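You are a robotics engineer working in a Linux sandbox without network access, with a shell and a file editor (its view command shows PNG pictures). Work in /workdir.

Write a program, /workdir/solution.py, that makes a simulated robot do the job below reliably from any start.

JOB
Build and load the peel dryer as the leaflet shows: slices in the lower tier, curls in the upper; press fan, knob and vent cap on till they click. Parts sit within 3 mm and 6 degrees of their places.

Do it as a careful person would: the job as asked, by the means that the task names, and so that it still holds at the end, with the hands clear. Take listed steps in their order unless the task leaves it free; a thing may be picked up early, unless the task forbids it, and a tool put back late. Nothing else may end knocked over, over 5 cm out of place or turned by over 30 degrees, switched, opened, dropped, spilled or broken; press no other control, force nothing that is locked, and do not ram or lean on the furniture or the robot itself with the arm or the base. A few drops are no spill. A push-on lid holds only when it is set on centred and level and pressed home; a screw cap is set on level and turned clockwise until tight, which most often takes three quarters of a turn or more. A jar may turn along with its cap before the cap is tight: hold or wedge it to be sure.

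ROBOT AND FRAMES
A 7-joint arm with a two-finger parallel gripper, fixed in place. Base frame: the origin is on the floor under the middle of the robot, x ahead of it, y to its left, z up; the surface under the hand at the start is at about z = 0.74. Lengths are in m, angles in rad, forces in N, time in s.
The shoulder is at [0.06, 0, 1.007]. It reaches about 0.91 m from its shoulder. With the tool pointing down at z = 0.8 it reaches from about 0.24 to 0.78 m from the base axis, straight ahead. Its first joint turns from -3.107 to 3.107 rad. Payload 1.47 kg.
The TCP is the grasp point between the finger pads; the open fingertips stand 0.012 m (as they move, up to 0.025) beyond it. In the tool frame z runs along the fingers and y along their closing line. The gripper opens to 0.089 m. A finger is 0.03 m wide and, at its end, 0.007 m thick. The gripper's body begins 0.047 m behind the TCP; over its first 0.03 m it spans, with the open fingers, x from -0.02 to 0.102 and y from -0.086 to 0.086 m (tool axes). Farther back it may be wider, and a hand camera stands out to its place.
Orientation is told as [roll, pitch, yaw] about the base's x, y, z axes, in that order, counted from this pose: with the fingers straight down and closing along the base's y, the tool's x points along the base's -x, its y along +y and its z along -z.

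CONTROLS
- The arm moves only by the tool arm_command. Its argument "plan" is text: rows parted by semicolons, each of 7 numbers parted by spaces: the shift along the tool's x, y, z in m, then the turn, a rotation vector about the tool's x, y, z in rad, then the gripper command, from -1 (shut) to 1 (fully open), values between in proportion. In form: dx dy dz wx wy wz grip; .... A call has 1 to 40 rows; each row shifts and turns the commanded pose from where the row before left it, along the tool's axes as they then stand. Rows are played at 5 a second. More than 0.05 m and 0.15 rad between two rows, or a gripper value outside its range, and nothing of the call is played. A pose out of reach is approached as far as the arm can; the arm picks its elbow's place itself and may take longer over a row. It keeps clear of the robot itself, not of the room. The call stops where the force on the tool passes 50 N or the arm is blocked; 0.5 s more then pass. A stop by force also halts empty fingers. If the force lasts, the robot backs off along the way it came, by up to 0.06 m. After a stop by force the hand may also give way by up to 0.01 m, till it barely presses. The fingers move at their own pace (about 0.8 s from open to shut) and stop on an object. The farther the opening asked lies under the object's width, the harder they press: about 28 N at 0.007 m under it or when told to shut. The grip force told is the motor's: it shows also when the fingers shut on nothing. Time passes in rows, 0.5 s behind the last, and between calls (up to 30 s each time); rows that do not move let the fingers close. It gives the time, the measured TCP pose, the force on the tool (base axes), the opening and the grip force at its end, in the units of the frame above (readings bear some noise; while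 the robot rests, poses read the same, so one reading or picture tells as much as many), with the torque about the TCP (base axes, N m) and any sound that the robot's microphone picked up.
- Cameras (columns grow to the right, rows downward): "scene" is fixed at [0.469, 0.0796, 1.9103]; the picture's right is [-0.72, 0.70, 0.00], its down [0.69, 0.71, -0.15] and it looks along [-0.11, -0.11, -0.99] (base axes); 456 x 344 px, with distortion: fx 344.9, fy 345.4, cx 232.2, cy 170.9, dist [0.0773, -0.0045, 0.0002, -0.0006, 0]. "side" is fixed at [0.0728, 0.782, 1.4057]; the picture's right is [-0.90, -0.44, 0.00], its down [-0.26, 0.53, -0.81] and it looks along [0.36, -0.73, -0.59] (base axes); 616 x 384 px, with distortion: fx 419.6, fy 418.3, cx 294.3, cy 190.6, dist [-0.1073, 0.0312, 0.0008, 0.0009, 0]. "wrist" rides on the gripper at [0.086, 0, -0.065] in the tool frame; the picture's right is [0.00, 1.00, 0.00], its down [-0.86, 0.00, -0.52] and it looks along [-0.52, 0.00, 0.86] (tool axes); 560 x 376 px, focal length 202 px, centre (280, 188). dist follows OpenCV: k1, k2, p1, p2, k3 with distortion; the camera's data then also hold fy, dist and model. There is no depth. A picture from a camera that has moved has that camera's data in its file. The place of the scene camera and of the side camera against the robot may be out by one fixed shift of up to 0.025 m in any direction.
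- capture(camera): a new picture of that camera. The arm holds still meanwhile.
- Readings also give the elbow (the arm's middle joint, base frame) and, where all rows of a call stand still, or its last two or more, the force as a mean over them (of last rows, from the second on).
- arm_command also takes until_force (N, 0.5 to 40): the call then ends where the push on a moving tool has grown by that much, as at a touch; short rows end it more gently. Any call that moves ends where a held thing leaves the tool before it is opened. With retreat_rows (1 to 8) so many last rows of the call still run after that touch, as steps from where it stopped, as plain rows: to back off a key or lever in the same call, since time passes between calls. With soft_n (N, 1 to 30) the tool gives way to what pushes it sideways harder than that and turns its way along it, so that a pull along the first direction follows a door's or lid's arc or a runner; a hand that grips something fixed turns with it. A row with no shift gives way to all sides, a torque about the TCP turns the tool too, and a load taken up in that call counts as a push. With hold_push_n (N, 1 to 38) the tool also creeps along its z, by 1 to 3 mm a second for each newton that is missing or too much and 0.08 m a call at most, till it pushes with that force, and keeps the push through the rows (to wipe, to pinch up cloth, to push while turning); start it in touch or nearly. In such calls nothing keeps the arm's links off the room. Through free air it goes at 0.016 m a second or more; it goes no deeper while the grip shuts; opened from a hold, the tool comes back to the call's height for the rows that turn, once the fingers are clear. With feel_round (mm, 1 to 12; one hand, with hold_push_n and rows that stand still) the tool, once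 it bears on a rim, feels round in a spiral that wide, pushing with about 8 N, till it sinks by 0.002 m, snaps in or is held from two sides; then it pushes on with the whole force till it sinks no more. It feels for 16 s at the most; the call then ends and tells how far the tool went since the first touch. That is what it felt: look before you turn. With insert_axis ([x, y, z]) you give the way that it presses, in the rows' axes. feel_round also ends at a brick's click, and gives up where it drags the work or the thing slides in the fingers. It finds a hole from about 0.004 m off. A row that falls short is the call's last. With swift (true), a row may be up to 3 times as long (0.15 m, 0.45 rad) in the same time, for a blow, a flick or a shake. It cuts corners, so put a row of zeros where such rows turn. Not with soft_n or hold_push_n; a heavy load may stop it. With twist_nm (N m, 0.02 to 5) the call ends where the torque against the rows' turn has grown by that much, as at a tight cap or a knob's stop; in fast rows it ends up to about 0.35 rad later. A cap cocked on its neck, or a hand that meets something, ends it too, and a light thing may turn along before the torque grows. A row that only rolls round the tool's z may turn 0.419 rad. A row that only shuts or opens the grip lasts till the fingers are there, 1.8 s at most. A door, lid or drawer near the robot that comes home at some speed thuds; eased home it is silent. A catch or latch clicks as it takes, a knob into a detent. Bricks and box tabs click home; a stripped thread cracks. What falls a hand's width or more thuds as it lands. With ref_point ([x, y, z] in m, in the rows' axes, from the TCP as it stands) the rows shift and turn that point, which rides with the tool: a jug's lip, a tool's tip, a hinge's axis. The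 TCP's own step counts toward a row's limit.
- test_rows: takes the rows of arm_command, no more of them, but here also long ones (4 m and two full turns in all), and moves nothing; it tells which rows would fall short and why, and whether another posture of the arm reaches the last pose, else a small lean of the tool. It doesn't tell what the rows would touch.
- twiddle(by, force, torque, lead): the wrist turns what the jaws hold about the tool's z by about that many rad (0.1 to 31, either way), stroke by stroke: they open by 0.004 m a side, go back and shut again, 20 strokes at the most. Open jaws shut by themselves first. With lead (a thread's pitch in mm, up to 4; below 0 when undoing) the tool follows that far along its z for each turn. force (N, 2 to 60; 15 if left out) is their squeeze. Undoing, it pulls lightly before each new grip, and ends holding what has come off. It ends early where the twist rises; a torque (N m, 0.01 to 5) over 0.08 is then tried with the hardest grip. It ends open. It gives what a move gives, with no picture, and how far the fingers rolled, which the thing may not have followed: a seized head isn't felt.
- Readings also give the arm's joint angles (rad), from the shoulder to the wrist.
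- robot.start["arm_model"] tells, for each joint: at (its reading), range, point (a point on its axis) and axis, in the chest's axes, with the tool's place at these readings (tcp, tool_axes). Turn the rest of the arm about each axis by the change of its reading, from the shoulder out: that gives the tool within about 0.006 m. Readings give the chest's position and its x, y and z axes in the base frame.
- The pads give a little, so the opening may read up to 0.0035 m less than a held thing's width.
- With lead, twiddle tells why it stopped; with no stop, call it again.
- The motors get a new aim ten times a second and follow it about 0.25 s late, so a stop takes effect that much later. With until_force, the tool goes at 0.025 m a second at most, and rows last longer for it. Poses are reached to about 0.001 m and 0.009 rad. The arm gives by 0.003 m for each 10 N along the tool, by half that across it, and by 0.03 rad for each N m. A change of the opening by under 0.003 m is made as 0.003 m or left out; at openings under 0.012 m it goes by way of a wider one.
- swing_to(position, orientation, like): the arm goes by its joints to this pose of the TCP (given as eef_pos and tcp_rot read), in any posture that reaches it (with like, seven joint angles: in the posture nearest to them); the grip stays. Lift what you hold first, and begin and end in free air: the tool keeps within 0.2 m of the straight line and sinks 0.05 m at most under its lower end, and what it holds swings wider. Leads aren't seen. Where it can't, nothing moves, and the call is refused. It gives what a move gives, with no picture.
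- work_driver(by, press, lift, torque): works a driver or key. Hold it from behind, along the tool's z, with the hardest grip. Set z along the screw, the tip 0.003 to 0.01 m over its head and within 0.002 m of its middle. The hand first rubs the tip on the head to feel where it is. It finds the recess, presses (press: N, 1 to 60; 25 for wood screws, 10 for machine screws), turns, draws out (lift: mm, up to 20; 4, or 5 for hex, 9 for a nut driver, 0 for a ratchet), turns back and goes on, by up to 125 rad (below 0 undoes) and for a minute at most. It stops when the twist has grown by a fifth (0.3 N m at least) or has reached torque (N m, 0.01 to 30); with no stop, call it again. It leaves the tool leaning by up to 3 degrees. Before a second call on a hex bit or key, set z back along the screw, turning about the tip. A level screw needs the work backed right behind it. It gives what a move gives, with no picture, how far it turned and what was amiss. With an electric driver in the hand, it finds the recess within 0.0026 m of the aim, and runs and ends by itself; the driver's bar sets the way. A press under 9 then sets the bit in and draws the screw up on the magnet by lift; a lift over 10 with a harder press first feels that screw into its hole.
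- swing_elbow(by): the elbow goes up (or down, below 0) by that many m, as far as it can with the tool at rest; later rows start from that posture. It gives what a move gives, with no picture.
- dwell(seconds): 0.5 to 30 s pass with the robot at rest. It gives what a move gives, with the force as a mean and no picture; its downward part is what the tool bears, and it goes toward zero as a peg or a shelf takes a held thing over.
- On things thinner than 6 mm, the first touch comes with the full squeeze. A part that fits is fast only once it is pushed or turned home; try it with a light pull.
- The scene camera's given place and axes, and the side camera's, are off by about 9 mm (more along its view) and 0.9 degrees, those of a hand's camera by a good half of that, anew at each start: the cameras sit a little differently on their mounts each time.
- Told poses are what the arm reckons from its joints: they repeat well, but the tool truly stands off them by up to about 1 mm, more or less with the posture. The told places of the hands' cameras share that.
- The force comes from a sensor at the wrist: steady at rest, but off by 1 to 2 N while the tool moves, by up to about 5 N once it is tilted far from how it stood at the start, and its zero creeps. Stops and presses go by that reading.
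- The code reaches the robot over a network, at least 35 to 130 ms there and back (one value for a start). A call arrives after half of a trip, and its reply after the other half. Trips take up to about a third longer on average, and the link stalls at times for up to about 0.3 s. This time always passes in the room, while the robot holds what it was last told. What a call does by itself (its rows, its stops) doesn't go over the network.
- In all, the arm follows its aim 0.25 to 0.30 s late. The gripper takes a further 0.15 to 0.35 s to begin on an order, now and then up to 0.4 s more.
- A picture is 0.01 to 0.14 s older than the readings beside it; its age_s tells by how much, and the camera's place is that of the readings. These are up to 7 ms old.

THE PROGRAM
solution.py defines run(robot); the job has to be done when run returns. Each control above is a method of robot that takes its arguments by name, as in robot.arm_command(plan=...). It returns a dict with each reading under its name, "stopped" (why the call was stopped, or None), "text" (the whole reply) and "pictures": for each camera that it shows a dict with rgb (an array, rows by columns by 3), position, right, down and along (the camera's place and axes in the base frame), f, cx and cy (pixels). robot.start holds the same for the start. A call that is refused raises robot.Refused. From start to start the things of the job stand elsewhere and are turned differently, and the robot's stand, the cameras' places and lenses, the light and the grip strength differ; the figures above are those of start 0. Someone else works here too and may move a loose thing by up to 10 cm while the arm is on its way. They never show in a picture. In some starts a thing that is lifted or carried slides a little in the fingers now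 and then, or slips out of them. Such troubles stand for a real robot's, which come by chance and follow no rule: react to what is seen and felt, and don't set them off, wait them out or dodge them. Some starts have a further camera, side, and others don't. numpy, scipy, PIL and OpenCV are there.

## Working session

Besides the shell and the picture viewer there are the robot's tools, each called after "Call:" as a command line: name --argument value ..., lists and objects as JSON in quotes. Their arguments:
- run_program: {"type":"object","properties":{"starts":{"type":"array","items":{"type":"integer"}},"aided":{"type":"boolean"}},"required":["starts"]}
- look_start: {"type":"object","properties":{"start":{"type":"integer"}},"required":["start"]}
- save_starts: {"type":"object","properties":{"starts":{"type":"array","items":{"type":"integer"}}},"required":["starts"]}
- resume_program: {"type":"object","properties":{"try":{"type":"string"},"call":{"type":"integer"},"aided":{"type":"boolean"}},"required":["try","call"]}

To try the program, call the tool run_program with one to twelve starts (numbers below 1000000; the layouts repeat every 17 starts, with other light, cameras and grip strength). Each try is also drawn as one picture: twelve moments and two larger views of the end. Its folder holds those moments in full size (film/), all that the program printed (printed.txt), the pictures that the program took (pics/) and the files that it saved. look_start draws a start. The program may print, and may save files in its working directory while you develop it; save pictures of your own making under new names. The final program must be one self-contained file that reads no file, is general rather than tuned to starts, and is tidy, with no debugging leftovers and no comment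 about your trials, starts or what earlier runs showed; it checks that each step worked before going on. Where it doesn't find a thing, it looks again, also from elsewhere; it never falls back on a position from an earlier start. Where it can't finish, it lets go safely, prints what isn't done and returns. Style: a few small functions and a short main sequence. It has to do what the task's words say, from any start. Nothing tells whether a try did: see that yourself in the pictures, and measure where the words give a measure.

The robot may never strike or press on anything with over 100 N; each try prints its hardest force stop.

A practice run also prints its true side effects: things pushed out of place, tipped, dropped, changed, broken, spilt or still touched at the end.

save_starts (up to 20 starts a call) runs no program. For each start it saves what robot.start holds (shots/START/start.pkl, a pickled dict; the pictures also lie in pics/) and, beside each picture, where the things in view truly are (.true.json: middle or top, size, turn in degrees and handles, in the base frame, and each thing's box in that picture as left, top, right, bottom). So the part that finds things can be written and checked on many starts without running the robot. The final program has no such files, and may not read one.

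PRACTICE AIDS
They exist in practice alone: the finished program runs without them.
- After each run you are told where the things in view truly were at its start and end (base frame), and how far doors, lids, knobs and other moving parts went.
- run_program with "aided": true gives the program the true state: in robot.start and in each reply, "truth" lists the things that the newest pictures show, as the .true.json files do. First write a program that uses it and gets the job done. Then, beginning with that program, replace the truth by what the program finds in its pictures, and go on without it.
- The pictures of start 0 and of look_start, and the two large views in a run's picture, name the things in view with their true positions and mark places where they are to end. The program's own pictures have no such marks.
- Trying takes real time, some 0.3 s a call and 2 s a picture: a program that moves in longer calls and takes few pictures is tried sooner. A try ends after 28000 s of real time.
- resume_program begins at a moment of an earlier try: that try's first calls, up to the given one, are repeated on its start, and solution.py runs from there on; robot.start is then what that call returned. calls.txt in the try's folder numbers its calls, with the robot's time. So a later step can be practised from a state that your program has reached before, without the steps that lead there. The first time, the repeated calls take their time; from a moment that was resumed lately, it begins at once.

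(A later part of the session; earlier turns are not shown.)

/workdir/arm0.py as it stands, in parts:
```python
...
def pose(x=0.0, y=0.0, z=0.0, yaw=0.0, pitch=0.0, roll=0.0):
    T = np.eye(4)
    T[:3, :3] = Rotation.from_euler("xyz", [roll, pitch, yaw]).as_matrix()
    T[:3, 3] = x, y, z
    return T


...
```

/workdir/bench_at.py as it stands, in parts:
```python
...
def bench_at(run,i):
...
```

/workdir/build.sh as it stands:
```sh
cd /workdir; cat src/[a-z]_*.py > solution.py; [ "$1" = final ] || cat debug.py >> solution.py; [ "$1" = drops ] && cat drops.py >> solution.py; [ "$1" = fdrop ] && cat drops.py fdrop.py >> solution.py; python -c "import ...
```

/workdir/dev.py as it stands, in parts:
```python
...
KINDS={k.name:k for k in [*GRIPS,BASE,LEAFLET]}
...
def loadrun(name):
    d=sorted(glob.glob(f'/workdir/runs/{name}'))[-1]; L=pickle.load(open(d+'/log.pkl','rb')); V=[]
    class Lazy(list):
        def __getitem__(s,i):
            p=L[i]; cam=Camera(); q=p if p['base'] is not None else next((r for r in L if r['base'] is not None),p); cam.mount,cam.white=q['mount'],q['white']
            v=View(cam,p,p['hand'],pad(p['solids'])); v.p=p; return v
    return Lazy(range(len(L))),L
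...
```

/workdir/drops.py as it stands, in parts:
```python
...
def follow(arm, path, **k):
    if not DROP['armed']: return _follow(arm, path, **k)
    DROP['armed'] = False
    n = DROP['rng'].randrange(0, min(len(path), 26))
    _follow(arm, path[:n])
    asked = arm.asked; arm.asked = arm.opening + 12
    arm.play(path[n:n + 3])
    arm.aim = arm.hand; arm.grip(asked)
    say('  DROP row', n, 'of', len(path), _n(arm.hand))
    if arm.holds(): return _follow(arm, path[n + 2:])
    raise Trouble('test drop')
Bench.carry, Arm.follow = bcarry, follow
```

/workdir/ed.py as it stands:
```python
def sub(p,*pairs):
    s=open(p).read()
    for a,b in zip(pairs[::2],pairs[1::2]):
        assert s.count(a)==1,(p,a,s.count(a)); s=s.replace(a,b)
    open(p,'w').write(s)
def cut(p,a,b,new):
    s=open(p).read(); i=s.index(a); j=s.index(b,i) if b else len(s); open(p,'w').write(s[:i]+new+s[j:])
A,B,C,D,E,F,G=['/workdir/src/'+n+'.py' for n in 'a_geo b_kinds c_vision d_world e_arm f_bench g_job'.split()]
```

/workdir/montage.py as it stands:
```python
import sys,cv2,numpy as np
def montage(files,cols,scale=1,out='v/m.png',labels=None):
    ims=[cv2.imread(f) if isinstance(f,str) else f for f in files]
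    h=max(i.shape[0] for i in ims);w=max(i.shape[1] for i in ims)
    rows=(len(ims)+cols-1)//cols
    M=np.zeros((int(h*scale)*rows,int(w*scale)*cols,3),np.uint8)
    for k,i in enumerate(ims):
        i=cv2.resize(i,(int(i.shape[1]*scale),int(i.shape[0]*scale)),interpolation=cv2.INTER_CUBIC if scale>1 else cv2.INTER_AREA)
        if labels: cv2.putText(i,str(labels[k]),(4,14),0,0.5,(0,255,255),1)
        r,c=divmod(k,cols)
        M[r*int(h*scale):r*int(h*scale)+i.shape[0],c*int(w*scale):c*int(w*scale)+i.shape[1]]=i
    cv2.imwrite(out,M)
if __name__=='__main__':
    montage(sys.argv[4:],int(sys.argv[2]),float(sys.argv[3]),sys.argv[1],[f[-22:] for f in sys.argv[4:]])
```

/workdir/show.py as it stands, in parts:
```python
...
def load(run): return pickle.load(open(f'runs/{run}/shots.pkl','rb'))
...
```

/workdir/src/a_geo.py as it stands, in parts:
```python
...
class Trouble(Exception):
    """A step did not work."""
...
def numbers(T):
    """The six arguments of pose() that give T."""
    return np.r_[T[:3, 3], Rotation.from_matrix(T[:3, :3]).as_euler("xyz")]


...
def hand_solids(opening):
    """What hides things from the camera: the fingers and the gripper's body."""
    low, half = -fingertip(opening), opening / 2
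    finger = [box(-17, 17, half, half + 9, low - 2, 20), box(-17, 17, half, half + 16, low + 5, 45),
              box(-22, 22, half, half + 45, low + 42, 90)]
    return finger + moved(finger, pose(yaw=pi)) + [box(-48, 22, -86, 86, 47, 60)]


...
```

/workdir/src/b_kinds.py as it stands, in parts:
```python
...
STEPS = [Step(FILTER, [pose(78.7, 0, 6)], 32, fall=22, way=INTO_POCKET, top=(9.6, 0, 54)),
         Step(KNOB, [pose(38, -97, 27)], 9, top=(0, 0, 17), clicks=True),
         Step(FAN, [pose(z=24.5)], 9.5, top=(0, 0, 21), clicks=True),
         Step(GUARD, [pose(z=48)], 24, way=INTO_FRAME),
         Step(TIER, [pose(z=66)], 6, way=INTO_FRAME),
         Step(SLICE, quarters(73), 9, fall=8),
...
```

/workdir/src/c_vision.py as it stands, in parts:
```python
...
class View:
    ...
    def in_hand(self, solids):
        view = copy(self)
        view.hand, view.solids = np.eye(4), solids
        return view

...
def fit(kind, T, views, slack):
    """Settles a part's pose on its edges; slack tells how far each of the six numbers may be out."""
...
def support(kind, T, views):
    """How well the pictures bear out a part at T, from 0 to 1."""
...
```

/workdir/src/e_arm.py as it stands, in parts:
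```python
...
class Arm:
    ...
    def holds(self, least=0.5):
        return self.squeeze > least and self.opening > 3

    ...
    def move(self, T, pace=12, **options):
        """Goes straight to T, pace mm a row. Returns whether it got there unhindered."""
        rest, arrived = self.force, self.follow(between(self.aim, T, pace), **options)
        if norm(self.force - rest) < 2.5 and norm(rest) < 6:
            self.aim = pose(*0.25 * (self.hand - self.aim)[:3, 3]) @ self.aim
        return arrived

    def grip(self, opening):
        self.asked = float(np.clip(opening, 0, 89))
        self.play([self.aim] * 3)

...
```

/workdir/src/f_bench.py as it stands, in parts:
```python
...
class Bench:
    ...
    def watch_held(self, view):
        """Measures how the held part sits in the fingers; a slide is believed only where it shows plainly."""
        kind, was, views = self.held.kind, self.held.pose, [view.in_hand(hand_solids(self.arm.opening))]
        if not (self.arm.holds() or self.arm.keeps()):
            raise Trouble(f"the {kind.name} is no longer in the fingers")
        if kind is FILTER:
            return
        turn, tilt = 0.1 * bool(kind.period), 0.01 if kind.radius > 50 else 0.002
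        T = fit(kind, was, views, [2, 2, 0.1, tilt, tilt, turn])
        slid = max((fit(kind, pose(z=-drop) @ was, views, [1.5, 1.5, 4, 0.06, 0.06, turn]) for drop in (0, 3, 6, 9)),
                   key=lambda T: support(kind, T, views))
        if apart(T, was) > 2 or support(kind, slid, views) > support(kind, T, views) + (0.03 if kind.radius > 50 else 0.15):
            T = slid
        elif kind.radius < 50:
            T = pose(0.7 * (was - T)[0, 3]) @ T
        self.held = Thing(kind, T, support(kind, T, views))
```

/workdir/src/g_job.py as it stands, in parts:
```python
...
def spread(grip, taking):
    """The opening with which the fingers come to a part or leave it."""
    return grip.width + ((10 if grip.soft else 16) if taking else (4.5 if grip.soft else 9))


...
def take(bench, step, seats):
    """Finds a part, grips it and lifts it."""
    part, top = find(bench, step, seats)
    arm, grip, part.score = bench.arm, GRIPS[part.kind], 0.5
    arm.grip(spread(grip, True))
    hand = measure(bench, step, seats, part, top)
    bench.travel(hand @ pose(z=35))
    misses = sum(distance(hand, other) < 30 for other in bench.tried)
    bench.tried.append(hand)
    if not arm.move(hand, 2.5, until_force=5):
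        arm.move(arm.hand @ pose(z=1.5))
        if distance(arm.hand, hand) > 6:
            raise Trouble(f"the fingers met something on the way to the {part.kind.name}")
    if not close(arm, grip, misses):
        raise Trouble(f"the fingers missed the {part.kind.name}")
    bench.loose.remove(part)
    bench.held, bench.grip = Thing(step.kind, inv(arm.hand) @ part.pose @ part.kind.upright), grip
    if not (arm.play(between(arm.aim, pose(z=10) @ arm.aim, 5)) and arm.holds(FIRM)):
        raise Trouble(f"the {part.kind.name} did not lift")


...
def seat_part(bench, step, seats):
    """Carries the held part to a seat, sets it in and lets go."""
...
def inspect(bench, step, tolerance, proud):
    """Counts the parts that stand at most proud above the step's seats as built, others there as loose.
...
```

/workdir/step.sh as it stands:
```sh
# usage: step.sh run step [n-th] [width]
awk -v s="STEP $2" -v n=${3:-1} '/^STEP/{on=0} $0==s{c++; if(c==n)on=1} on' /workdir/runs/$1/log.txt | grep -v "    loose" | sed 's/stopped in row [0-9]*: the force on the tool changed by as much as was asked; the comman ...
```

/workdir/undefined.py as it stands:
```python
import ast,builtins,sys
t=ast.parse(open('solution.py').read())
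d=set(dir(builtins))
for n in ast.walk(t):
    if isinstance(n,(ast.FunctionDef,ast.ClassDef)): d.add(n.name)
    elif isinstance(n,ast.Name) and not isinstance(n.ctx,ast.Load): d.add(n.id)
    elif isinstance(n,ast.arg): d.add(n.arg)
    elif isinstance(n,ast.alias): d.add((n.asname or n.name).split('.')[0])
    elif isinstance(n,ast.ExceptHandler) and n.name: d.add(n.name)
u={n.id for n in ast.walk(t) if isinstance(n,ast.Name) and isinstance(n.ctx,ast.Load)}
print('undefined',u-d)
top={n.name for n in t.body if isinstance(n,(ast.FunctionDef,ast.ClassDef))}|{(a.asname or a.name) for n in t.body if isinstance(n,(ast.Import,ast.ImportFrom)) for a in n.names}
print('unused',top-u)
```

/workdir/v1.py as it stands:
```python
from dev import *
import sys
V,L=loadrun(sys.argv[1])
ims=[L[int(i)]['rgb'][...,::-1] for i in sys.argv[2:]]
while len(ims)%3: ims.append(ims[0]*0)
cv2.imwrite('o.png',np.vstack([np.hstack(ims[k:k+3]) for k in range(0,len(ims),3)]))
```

```bash
cd /workdir && sh step.sh 044_start162 tier 2 150 | grep -v -E "pic |loose|grip plan|12N True|drift" | head -100
```

```text
STEP tier
  take call 396
      grip 32 -> 32.0 0.1
      move (2.5,) 5N True left [-0.4,-0.2,-0.1] F [-0.4,-0.5,0.1]
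      grip 8.0 -> 16.0 20.0
  seat_part call 407
    held [-0.0,0.1,0.2] [-0.1,0.4,-0.0] 0.12 open 15.6 19.7 true [-1.3,-0.1,-0.3]
    track tier [0.2,0.1,-0.0,-0.0,-0.0,-0.1] 0.51
      move (5,) 4N True left [-1.1,0.1,0.1] F [-0.2,-0.6,-1.1]
    held [-0.2,0.2,-0.6] [-0.7,-0.1,0.0] 0.15 open 15.6 20.1 true [-0.3,-0.2,-0.2]
    track tier [-0.0,0.0,-0.0,-0.0,-0.0,-0.1] 0.5
    held [0.0,-0.3,0.7] [0.7,0.1,-0.0] 0.17 open 15.6 20.4 true [-0.6,-0.3,0.2]
    lower 0 False [1.2,1.1,5.7,-0.3,0.1,0.7]
    held [-0.0,-0.1,-0.0] [0.2,0.1,0.0] 0.15 open 15.6 20.4 true [-0.7,0.0,-0.1]
    track tier [-0.1,-0.2,-0.2,0.0,0.0,-0.1] 0.58
      move (5,) 4N True left [0.6,0.6,-0.0] F [-0.4,-0.4,-1.0]
    held [-0.2,0.2,-0.0] [-0.2,-0.2,0.0] 0.13 open 15.6 20.2 true [-0.8,0.6,-0.2]
    track tier [0.0,0.1,-0.1,0.0,0.0,0.0] 0.56
    held [0.2,-0.5,0.4] [0.4,0.2,-0.0] 0.17 open 15.6 20.4 true [-1.0,-0.3,0.4]
    lower 1 False [-0.6,0.9,5.8,-0.1,-0.1,0.4]
    held [0.1,0.1,0.1] [-0.2,0.0,0.0] 0.11 open 15.6 20.1 true [-0.8,-0.0,0.4]
    track tier [-0.1,0.3,0.1,-0.0,-0.0,0.2] 0.52
      move (5,) 4N True left [0.9,0.9,0.5] F [-0.3,-0.3,-1.0]
    held [0.1,-0.3,0.3] [0.1,0.1,-0.0] 0.14 open 15.6 19.8 true [-0.6,0.3,0.3]
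    track tier [0.0,-0.1,0.1,0.0,0.0,0.0] 0.52
    held [-0.3,0.4,-0.2] [-0.7,-0.3,-0.0] 0.19 open 15.6 20.2 true [-0.3,0.2,0.6]
    lower 2 False [0.8,0.7,5.4,0.6,0.3,-0.0]
    held [0.1,0.1,0.2] [-0.4,0.1,0.0] 0.12 open 15.6 20.4 true [0.1,-0.2,0.1]
    track tier [-0.3,-0.6,-0.1,-0.0,-0.0,-0.1] 0.5
      move (5,) 4N True left [-0.8,-0.5,0.4] F [-0.1,-0.5,-1.2]
    held [-0.5,-0.4,-0.4] [0.2,-0.4,-0.0] 0.11 open 15.6 20.6 true [0.4,0.0,0.5]
    track tier [-0.1,0.2,-0.3,0.0,-0.0,-0.0] 0.51
    held [-0.3,-0.0,-0.0] [0.1,-0.1,0.0] 0.12 open 15.6 20.4 true [-0.2,0.6,0.7]
    lower 3 False [-0.3,2.1,5.7,0.3,0.6,0.1]
    held [-0.2,-0.3,-0.1] [0.7,-0.0,0.0] 0.15 open 15.6 20.2 true [-0.5,0.2,0.7]
    track tier [0.1,0.3,0.5,-0.0,0.0,-0.1] 0.52
      move (5,) 4N True left [0.4,-0.3,0.7] F [-0.2,-0.3,-0.9]
    held [-0.2,-0.3,0.2] [0.4,-0.0,-0.0] 0.15 open 15.6 20.0 true [-0.8,0.6,0.4]
    track tier [0.2,-0.1,0.2,-0.0,0.0,0.2] 0.51
    held [0.3,-0.4,-0.1] [0.3,0.3,-0.0] 0.15 open 15.6 21.0 true [-1.2,0.5,0.6]
    lower 4 False [-1.4,0.7,5.1,-0.3,0.1,-0.0]
    held [0.1,-0.4,0.2] [0.3,0.0,0.0] 0.08 open 15.6 20.4 true [-1.9,-0.0,0.5]
    track tier [-0.2,-0.1,-0.5,-0.0,-0.0,-0.2] 0.6
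      move (5,) 4N True left [-0.2,-0.1,-0.6] F [-0.2,-0.5,-0.9]
    held [-0.3,-0.2,-0.3] [0.2,-0.2,-5.8] 0.17 open 15.6 20.3 true [-1.3,0.4,1.5]
    track tier [-0.1,0.1,-0.2,0.0,-0.0,-0.1] 0.56
    held [-0.2,0.3,-0.7] [-0.1,-0.0,-0.0] 0.14 open 15.6 20.6 true [-0.8,0.2,1.9]
    lower 5 False [1.1,-0.4,4.5,0.8,0.2,-0.6]
   !! seat_part the tier does not go in
  recover call 498
    rest [521.2,249.8,809.7,1.6,1.8,-138.7] part tilt 0
       TOUCH [-0.2,-0.6,-0.1] [0.14,-0.06,0.0]
      move (0.6,) 2.5N False left [-0.4,0.1,-9.3] F [-0.2,-0.6,-0.1]
  let_go call 501
      grip 25 -> 25.4 0.1
    hunt [522.4,249.0,756.3] [('tier',[522.9,249.8,747.7,0.0,-0.0,-37.5],0.82)] TRUE [([523.0,250.0,768.0],0)]
  take call 519
      grip 32 -> 32.0 0.1
      move (2.5,) 5N True left [0.2,-0.1,-0.7] F [-0.1,-0.5,-0.1]
      grip 8.0 -> 16.0 18.5
  seat_part call 530
    held [0.2,-0.1,0.0] [-0.3,-0.0,0.1] 0.67 open 16.0 18.8 true [0.7,-0.2,0.4]
    track tier [0.1,0.1,0.4,-0.0,0.0,0.2] 0.6
      move (5,) 4N True left [0.7,-0.5,0.9] F [-0.3,-0.4,-0.8]
    held [-0.0,-0.1,-0.0] [0.0,0.0,0.1] 0.72 open 16.0 18.6 true [0.3,-0.2,0.5]
    track tier [0.1,0.0,-0.1,-0.0,0.0,0.1] 0.7
    held [0.1,-0.0,0.0] [0.0,0.0,0.0] 0.73 open 16.0 18.5 true [0.3,0.5,-0.0]
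       TOUCH [-0.2,-0.4,0.4] [-0.02,0.0,0.01]
      move (0.6,) 3N False left [0.3,0.5,-4.2] F [-0.2,-0.4,0.4]
    held [0.1,-0.2,-0.1] [0.0,0.1,0.0] 0.74 open 16.0 18.7 true [0.3,0.2,-0.1]
    lower 0 True [1.0,-0.9,0.2,-0.1,-0.1,-0.0]
  let_go call 548
      grip 25 -> 25.4 0.1
```

```bash
cd /workdir && cat bench_at.py; sh step.sh 044_start162 tier 2 150 | grep -E "pic |grip plan" | head -8; grep -h "    held" runs/04[24]_*/log.txt | awk '{for(i=1;i<=NF;i++) if($i=="open"){print $(i+1), $(i-1)}}' | awk '{k=($1<10)?"f":($1<17)?"tier":($1<20)?"guard/fan":($1<29)?"knob":($1<34)?"lid":($1<42)?"cap/curl":"slice"; b=int($2*10); h[k" "b]++} END{for(x in h) print x, h[x]}' | sort | tr '\n' ';'
```

```text
from dev import *
class R: pass
def bench_at(run,i):
    V,L=loadrun(run); p=L[i]; import re
    r=R(); r.start=p.get('start') or pickle.load(open(f"/workdir/shots/{re.search(r'start(\d+)',run).group(1)}/start.pkl",'rb'))
    b=Bench(r); b.camera.mount,b.camera.white,b.base,b.leaflet=p['mount'],p['white'],p['base'],pad(p['leaflet'])
    b.footing=p.get('footing',b.base); b.built=[Thing(KINDS[k],T) for k,T in p['built']]; b.loose=[Thing(KINDS[k],T,s) for k,T,s in p['loose']]; b.arm.hand=b.arm.aim=p['hand']; b.holder=pad(p.get('holder') or [])
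    first=[Thing(KINDS[k],T) for k,T,s in next(q for q in L if q['loose'])['loose']]
    b.spots=p.get('spots') or [s for s in (pose(*(a.pose + c.pose)[:2, 3] / 2, TABLE) for a, c in combinations_with_replacement(first, 2)) if all(apart(s,t.pose)>50 for t in first if t.kind is SLICE)]
    return b,V,L
    grip plan [-0.0,-0.1,42.5,0.0,0.1,-90.0] part [348.7,478.2,748.7,-0.1,0.0,-44.5] cpu 0.1
    pic 69 call 399 t 702.5 [314.7,442.0,990.7,-0.2,0.2,-134.8]
    grip plan [-0.0,-0.1,42.5,0.0,0.1,-90.0] part [348.7,478.2,748.7,-0.1,0.0,-44.5] cpu 0.1
    pic 70 call 403 t 708.4 [349.1,478.8,836.3,0.0,-0.2,-134.8]
    grip plan [-0.0,0.0,42.5,0.0,0.0,-90.0] part [348.8,478.3,747.9,0.0,-0.0,-44.7] cpu 0.1
    pic 71 call 412 t 732.1 [520.1,69.1,963.1,0.1,-0.1,179.6]
    pic 72 call 415 t 737.1 [550.5,69.0,903.0,0.1,-0.1,179.6]
    pic 73 call 422 t 749.4 [550.9,68.0,888.6,0.2,-0.4,179.9]
cap/curl 3 1;cap/curl 4 6;cap/curl 5 42;cap/curl 6 144;cap/curl 7 44;cap/curl 8 1;f 10 50;guard/fan 1 1;guard/fan 2 3;guard/fan 3 8;guard/fan 4 19;guard/fan 5 32;guard/fan 6 56;guard/fan 7 30;guard/fan 8 4;knob 3 4;knob 4 10;knob 5 22;knob 6 10;knob 7 2;lid 3 1;lid 4 8;lid 5 30;lid 6 53;lid 7 7;slice 5 2;slice 6 17;slice 7 107;slice 8 64;tier 0 1;tier 1 17;tier 5 35;tier 6 115;tier 7 42;
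```

```bash
cd /workdir && cat > t1.py <<'E'
from bench_at import *
b,V,L=bench_at('044_start162',71)
for i in (71,72):
    p=L[i]; kind,was=KINDS[p['held'][0]],p['held'][1]
    print([ (t['name'],t['centre'],t['yaw']) for t in p['truth'] if 'tier' in t['name']], np.degrees(numbers(p['hand']@was)[5]))
    v=[V[i].in_hand(hand_solids(p['opening']))]
    for yaw in np.arange(-40,45,8):
        T=fit(kind,was@pose(yaw=radians(yaw)),v,[2,2,.1,.01,.01,.1]); print(yaw,np.degrees(numbers(inv(was)@T)[5]).round(1),round(support(kind,T,v),2),end=' | ')
    print()
E
python t1.py; python v1.py 044_start162 70 71
```

```text
[('drying tier', [0.521, 0.069, 0.94], -80.0), ('drying tier', [0.549, 0.069, 0.826], -90.0)] -90.30402943141758
-40 -40.4 -0.01 | -32 -32.1 0.04 | -24 -24.5 0.05 | -16 -15.9 0.03 | -8 -7.9 0.07 | 0 0.2 0.12 | 8 8.0 0.29 | 16 16.0 0.16 | 24 24.0 0.07 | 32 32.1 0.01 | 40 40.1 -0.0 | 
[('drying tier', [0.551, 0.069, 0.88], -80.0), ('drying tier', [0.549, 0.069, 0.826], -90.0)] -90.15184609895542
-40 -40.9 0.03 | -32 -31.7 0.03 | -24 -24.0 0.04 | -16 -15.8 0.07 | -8 -7.6 0.14 | 0 -0.6 0.15 | 8 8.0 0.3 | 16 16.1 0.19 | 24 24.0 0.09 | 32 32.0 0.04 | 40 40.3 0.02 | 
```

View /workdir/o.png

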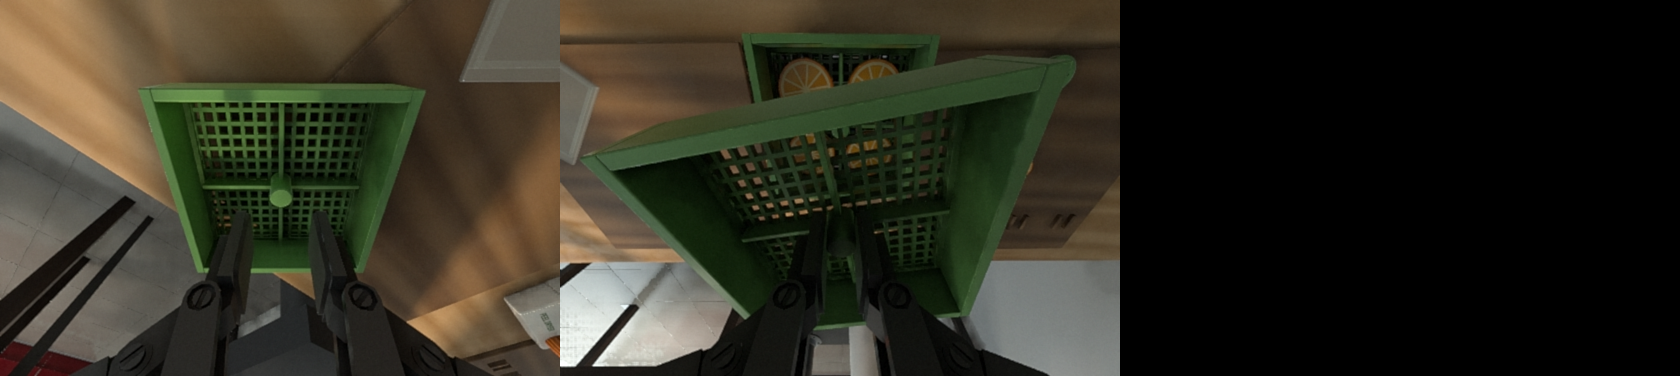

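```bash
cd /workdir; python - <<'E'
import pickle,cv2,numpy as np
L=pickle.load(open('runs/044_start162/log.pkl','rb'))
ims=[cv2.resize(L[i]['rgb'][20:140,420:560],None,fx=4,fy=4,interpolation=cv2.INTER_CUBIC) for i in (71,72,73)]
cv2.imwrite('o.png',np.hstack(ims)[...,::-1])
E
```

```text
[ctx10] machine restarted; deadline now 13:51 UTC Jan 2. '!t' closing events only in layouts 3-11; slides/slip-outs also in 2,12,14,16
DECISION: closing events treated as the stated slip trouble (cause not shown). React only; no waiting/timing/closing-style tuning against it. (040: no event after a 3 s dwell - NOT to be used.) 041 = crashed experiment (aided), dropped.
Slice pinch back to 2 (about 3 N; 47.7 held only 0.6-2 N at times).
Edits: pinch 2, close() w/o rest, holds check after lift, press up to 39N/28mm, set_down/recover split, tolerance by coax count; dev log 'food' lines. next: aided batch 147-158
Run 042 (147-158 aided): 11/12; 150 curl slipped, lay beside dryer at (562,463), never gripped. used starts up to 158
```

View /workdir/o.png

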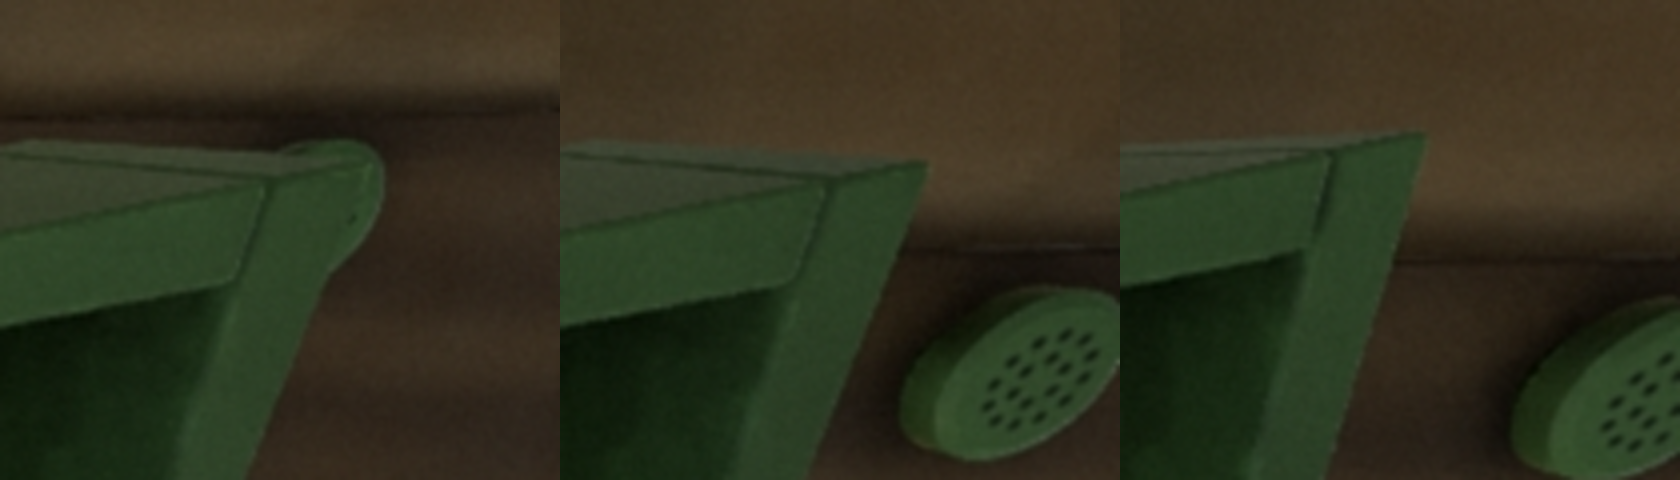

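```bash
cd /workdir && cat dev.py | head -30; cat > t2.py <<'E'
from bench_at import *
import glob,time
for d in sorted(glob.glob('runs/04[24]_*')):
    run=d[5:]; V,L=loadrun(run)
    for i,p in enumerate(L):
        if not p['held'] or not p['truth']: continue
        kind,was=KINDS[p['held'][0]],p['held'][1]
        if kind.radius<50: continue
        v=[V[i].in_hand(hand_solids(p['opening']))]
        T=fit(kind,was,v,[2,2,.1,.01,.01,.1]); s=support(kind,T,v)
        if s>0.4: continue
        t0=time.time()
        best=max((pose(z=-drop)@was@pose(yaw=yaw) for drop in (0,4,8) for yaw in np.arange(-0.5,0.5,0.015)),key=lambda T:support(kind,T,v))
        F=fit(kind,best,v,[1.5,1.5,4,.06,.06,.1])
        w=p['hand']@was; tr=min((t for t in p['truth'] if t['name'].endswith(kind.name) and 'centre' in t),key=lambda t:norm(np.multiply(t['centre'],1000)-w[:3,3]),default=None)
        ty=tr and round((tr['yaw']-np.degrees(numbers(w)[5])+45)%90-45,1)
        print(run[4:],i,kind.name,round(s,2),'->',round(support(kind,F,v),2),'turn',np.degrees(numbers(inv(was)@F)[5]).round(1),'true',ty,(F-was)[:3,3].round(1),round(time.time()-t0,2))
    del V,L
E
python t2.py
```

```text
import glob,time,pickle
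for f in sorted(glob.glob('/workdir/src/[a-z]_*.py')): exec(compile(open(f).read(),f,'exec'))
from montage import montage
np.set_printoptions(suppress=True,linewidth=200)
def mkview(cam,p):
    H=pose(*np.multiply(p['eef_pos'],1000),*p['tcp_rot'])
    v=View(cam,p,H,moved(hand_solids(p['opening']*1000),H)); v.name=p['name']; v.p=p; return v
def show(v,kind,T,half=None,out=300,gain=1.3,dots=True):
    half=half or kind.radius*1.5
    c=apply(T,[0,0,kind.outline[0,2]]);u=v.project(c);d=apply(inv(v.hand@v.camera.mount),c)[2];s=out/(2*half*v.focal/d)
    im=cv2.warpAffine(np.clip(v.image[...,::-1]/v.camera.white[::-1]*180*gain,0,255).astype(np.uint8),np.array([[s,0,out/2-s*u[0]],[0,s,out/2-s*u[1]]]),(out,out),flags=cv2.INTER_CUBIC)
    if dots:
        for a in (v.trace(kind,T)[1]-u)*s+out/2: cv2.circle(im,(int(a[0]*16),int(a[1]*16)),14,(255,0,255),-1,cv2.LINE_AA,4)
    return im
NAMES={'peel dryer base':BASE,'air filter':FILTER,'fan guard':GUARD,'drying tier':TIER,'mandarin slice':SLICE,'peel curl':CURL,'dryer lid':LID,'fan':FAN,'vent cap':CAP}
def truepose(t):
    T=pose(t['centre'][0]*1000,t['centre'][1]*1000,t['centre'][2]*1000-t['size'][2]*500,yaw=radians(t['yaw']))
    return T@pose(-8,24) if t['name']=='peel dryer base' else T
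def loadcal(n):
    from data import DATA
    L,TR=DATA[n]; cam=Camera(); cam.mount,cam.white,B=pickle.load(open('/workdir/cal.pkl','rb'))[n]
    V=[mkview(cam,p) for p in L]
    for v in V: v.solids=v.solids+moved(BASE.solids,B)
    return cam,V,TR,B
for _f in FALLEN.values():
    for _i,_k in enumerate(_f): _k.name+='2'*_i
KINDS={k.name:k for k in [*GRIPS,BASE,LEAFLET]}
def pad(S): return [np.resize(x,(18,4)) for x in S]
def loadrun(name):
    d=sorted(glob.glob(f'/workdir/runs/{name}'))[-1]; L=pickle.load(open(d+'/log.pkl','rb')); V=[]
start154 97 lid 0.3 -> 0.55 turn 0.6 true -0.1 [-0.7  0.   1.7] 0.1
start160 24 guard 0.11 -> 0.62 turn -4.8 true -4.7 [-0.6  0.4 -1.7] 0.13
start160 25 guard 0.18 -> 0.65 turn -4.1 true -3.8 [-0.4  0.2  1.5] 0.12
start160 26 guard 0.27 -> 0.5 turn -5.0 true -4.1 [-1.4 -0.1  2.9] 0.12
start160 27 guard 0.27 -> 0.41 turn -2.3 true -3.9 [1.2 0.4 0.7] 0.12
start160 28 guard 0.33 -> 0.47 turn -3.0 true -2.7 [-0.8  0.2  1.7] 0.12
start160 29 guard 0.26 -> 0.34 turn 5.1 true 0.0 [-0.3 -0.3  1.6] 0.12
start160 75 tier 0.3 -> 0.57 turn 0.7 true 0.1 [ 0.  -0.5 -6.5] 0.17
start161 70 tier 0.25 -> 0.65 turn -0.2 true -0.6 [-0.1  0.2 -3.9] 0.16
start162 71 tier 0.12 -> 0.27 turn 12.7 true 10.3 [-0.7  0.  -0.4] 0.17
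start162 72 tier 0.15 -> 0.28 turn 7.2 true 10.2 [-0.3  0.3 -0.1] 0.17
start162 73 tier 0.17 -> 0.68 turn 11.6 true 0.5 [-0.7  0.2  0.5] 0.17
start162 74 tier 0.15 -> 0.64 turn 10.9 true 11.1 [-1.5 -0.   0.6] 0.17
start162 75 tier 0.13 -> 0.49 turn 10.4 true 10.6 [-1.2 -0.8  1. ] 0.15
start162 76 tier 0.17 -> 0.35 turn 9.5 true 0.5 [-0.  -0.6  0.7] 0.16
start162 77 tier 0.11 -> 0.4 turn 9.8 true 10.6 [-0.9 -0.8  1. ] 0.17
start162 78 tier 0.14 -> 0.42 turn 9.9 true 10.5 [-0.7 -0.   0.2] 0.19
start162 79 tier 0.19 -> 0.48 turn 9.7 true 0.2 [-0.8 -0.9  1.1] 0.17
start162 80 tier 0.12 -> 0.61 turn 10.2 true 10.3 [-0.7 -0.   0.9] 0.16
start162 81 tier 0.11 -> 0.66 turn 10.2 true 10.1 [-0.3 -0.2  1. ] 0.17
start162 82 tier 0.12 -> 0.66 turn 10.5 true 0.4 [-0.4  0.1  1.1] 0.17
start162 83 tier 0.15 -> 0.66 turn 10.5 true 10.6 [-0.6  0.3  1. ] 0.18
start162 84 tier 0.15 -> 0.51 turn 10.3 true 10.7 [-0.8 -0.4  1.3] 0.18
start162 85 tier 0.15 -> 0.47 turn 10.4 true 0.2 [-0.7 -0.   1.2] 0.16
start162 86 tier 0.08 -> 0.29 turn 13.4 true 11.4 [-0.  -0.1  0.2] 0.16
start162 87 tier 0.11 -> 0.5 turn 10.1 true 10.7 [-1.5  0.2 -4. ] 0.17
start162 88 tier 0.14 -> 0.37 turn 12.3 true 0.5 [-0.2  0.   1.1] 0.19
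start162 140 lid 0.16 -> 0.66 turn 5.3 true 5.2 [-0.2  0.5 -3.8] 0.1
```

```bash
cd /workdir && cat > t2.py <<'E'
from bench_at import *
import glob,time
for d in ['runs/044_start160','runs/044_start161','runs/044_start162','runs/042_start154']:
    run=d[5:]; V,L=loadrun(run)
    for i,p in enumerate(L):
        if not p['held'] or not p['truth']: continue
        kind,was=KINDS[p['held'][0]],p['held'][1]
        if kind.radius<50: continue
        v=[V[i].in_hand(hand_solids(p['opening']))]
        T=fit(kind,was,v,[2,2,.1,.01,.01,.1]); s=support(kind,T,v)
        if s>0.4: continue
        t0=time.time()
        F=max((fit(kind,pose(z=-drop)@was@pose(yaw=yaw),v,[1.5,1.5,4,.06,.06,.1]) for drop in (0,3,6,9) for yaw in np.arange(-0.3,0.31,0.025)),key=lambda T:support(kind,T,v))
        print(run[4:],i,kind.name,round(s,2),'->',round(support(kind,F,v),2),np.degrees(numbers(inv(was)@F)[3:]).round(1),(F-was)[:3,3].round(1),round(time.time()-t0,2))
    del V,L
E
python t2.py
```

```text
start160 24 guard 0.11 -> 0.62 [ 0.   0.2 -4.5] [-0.3  0.6 -1.6] 1.06
start160 25 guard 0.18 -> 0.64 [-0.4 -1.6 -4.2] [-0.2  0.   1.6] 1.07
start160 26 guard 0.27 -> 0.55 [ 2.  -2.4 -4.3] [-0.4  0.3  2. ] 1.08
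start160 27 guard 0.27 -> 0.58 [-0.3  0.2 -3. ] [1.3 0.1 1.4] 1.05
start160 28 guard 0.33 -> 0.52 [-1.3 -0.5 -3.1] [-0.7  0.1  2. ] 1.05
start160 29 guard 0.26 -> 0.4 [0.6 0.3 3.9] [-0.1 -0.4  1.5] 1.06
start160 75 tier 0.3 -> 0.6 [-0.2  0.2 -0. ] [-0.3  0.4 -6.1] 1.17
start161 70 tier 0.25 -> 0.65 [-0.2  0.4 -0.2] [-0.1  0.2 -3.9] 1.15
start162 71 tier 0.12 -> 0.32 [ 1.3 -0.7 11. ] [-0.1  0.8 -0.7] 1.12
start162 72 tier 0.15 -> 0.36 [ 1.5 -0.9 10.9] [-0.3  0.5 -0.5] 1.25
start162 73 tier 0.17 -> 0.68 [-0.2 -0.1 11.6] [-0.7  0.2  0.5] 1.22
start162 74 tier 0.15 -> 0.64 [ 0.4 -0.  10.9] [-1.5 -0.   0.6] 1.19
start162 75 tier 0.13 -> 0.68 [ 0.5 -0.1 10.9] [-1.7 -0.2  0.7] 1.17
start162 76 tier 0.17 -> 0.67 [-0.4 -0.1 11. ] [-1.3 -0.3  0.9] 1.31
start162 77 tier 0.11 -> 0.65 [ 0.3  0.2 10.6] [-1.8 -0.2  0.7] 1.26
start162 78 tier 0.14 -> 0.68 [ 0.3 -0.  10.5] [-1.6 -0.4  0.8] 1.22
start162 79 tier 0.19 -> 0.69 [-0.4 -0.5 10.3] [-1.3 -0.5  1. ] 1.25
start162 80 tier 0.12 -> 0.66 [-0.7 -0.2 10.4] [-0.7  0.1  0.9] 1.23
start162 81 tier 0.11 -> 0.67 [-0.7 -0.1 10.2] [-0.3 -0.2  1. ] 1.27
start162 82 tier 0.12 -> 0.67 [-0.5 -0.4 10.5] [-0.4  0.2  1. ] 1.25
start162 83 tier 0.15 -> 0.66 [-0.2 -0.6 10.5] [-0.6  0.3  1. ] 1.31
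start162 84 tier 0.15 -> 0.67 [ 0.  -0.7 10.7] [-1.3  0.2  1.1] 1.28
start162 85 tier 0.15 -> 0.66 [-0.3 -0.3 11.1] [-1.4 -0.   1.3] 1.1
start162 86 tier 0.08 -> 0.62 [ 0.3 -0.3 11.2] [-1.8 -0.2  1.2] 1.1
start162 87 tier 0.11 -> 0.46 [ 0.   0.6 10.2] [-1.2 -0.5 -5. ] 1.11
start162 88 tier 0.14 -> 0.47 [ 0.2  1.  10.9] [-0.8 -0.9 -5.2] 1.19
start162 140 lid 0.16 -> 0.66 [-0.5  0.3  5.3] [-0.2  0.5 -3.8] 0.86
start154 97 lid 0.3 -> 0.57 [ 0.2  0.2 -0.4] [-1.  -0.   1.9] 0.86
```

```bash
cd /workdir && python - <<'E'
from ed import *
sub(F,'''        slid = max((fit(kind, pose(z=-drop) @ was, views, [1.5, 1.5, 4, 0.06, 0.06, turn]) for drop in (0, 3, 6, 9)),
                   key=lambda T: support(kind, T, views))
''','''        yaws = np.linspace(-0.3, 0.3, 25) if kind.period and support(kind, T, views) < 0.4 else [0]
        slid = max((fit(kind, pose(z=-drop) @ was @ pose(yaw=yaw), views, [1.5, 1.5, 4, 0.06, 0.06, turn])
                    for drop, yaw in product((0, 3, 6, 9), yaws)), key=lambda T: support(kind, T, views))
''','a slide is believed only','a slide or turn is believed only')
sub(G,'''        raise Trouble(f"the {part.kind.name} did not lift")''','''        if arm.holds():
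            arm.move(hand, 0.6, until_force=2.5)
            arm.grip(spread(grip, False))
        raise Trouble(f"the {part.kind.name} did not lift")''','"""Finds a part, grips it and lifts it."""','"""Finds a part, grips it and lifts it; if the hold proves weak, the part is put straight back."""')
E
cat > x_t.py <<'E'
def main(b):
    step=STEPS[6]
    seat_part(b,step,step.seats); print(inspect(b,step,1.8,4),[t.kind.name for t in b.built])
E
python resume.py 044_start162 71 x_t.py
```

```text
resume 044_start162 call 412
```

Call:
resume_program --try "044_start162" --call 412 --aided true

```text
start 162: the program ran to its end; ended at 771 s after 27 calls; force stops 0; side effects: none; picture: runs/045_start162/film.png
truly, at the start (base frame, m): peel dryer base middle [0.525, 0.06, 0.776], turned -90.0 degrees; air filter middle [0.569, -0.325, 0.775], turned -89.0 degrees; fan guard middle [0.374, 0.257, 0.756], turned -90.0 degrees; drying tier middle [0.349, 0.478, 0.768], turned -45.0 degrees; mandarin slice middle [0.362, -0.082, 0.759], turned -89.0 degrees; mandarin slice middle [0.363, -0.162, 0.759], turned -89.0 degrees; mandarin slice middle [0.364, -0.242, 0.759], turned -89.0 degrees; mandarin slice middle [0.364, -0.322, 0.759], turned -89.0 degrees; drying tier middle [0.522, 0.248, 0.768], turned -90.0 degrees; peel curl middle [0.286, -0.083, 0.757], turned -97.0 degrees; peel curl middle [0.467, -0.121, 0.759], turned 3.0 degrees; peel curl middle [0.475, -0.182, 0.759], turned -144.0 degrees; peel curl middle [0.297, -0.183, 0.759], turned -5.0 degrees; dryer lid middle [0.576, 0.453, 0.759], turned 136.0 degrees; fan middle [0.596, -0.104, 0.758], turned 2.0 degrees; vent cap middle [0.59, -0.173, 0.758], turned 4.0 degrees
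truly, at the end (base frame, m): peel dryer base middle [0.525, 0.06, 0.776], turned -90.0 degrees; air filter middle [0.548, -0.011, 0.773], turned -90.0 degrees; fan guard middle [0.549, 0.068, 0.796], turned -90.0 degrees; drying tier middle [0.549, 0.068, 0.86], turned -91.0 degrees; mandarin slice middle [0.517, 0.038, 0.816], turned -90.0 degrees; mandarin slice middle [0.58, 0.099, 0.816], turned -45.0 degrees; mandarin slice middle [0.579, 0.037, 0.816], turned -90.0 degrees; mandarin slice middle [0.518, 0.099, 0.816], turned -87.0 degrees; drying tier middle [0.548, 0.068, 0.826], turned -91.0 degrees; peel curl middle [0.286, -0.083, 0.757], turned -97.0 degrees; peel curl middle [0.467, -0.121, 0.759], turned 3.0 degrees; peel curl middle [0.475, -0.182, 0.759], turned -144.0 degrees; peel curl middle [0.297, -0.183, 0.759], turned -5.0 degrees; dryer lid middle [0.576, 0.453, 0.759], turned 136.0 degrees; fan middle [0.549, 0.068, 0.775], turned 60.0 degrees; vent cap middle [0.59, -0.173, 0.758], turned 4.0 degrees
[] ['base', 'filter', 'knob', 'fan', 'guard', 'tier', 'slice', 'slice', 'slice', 'slice', 'tier']
```

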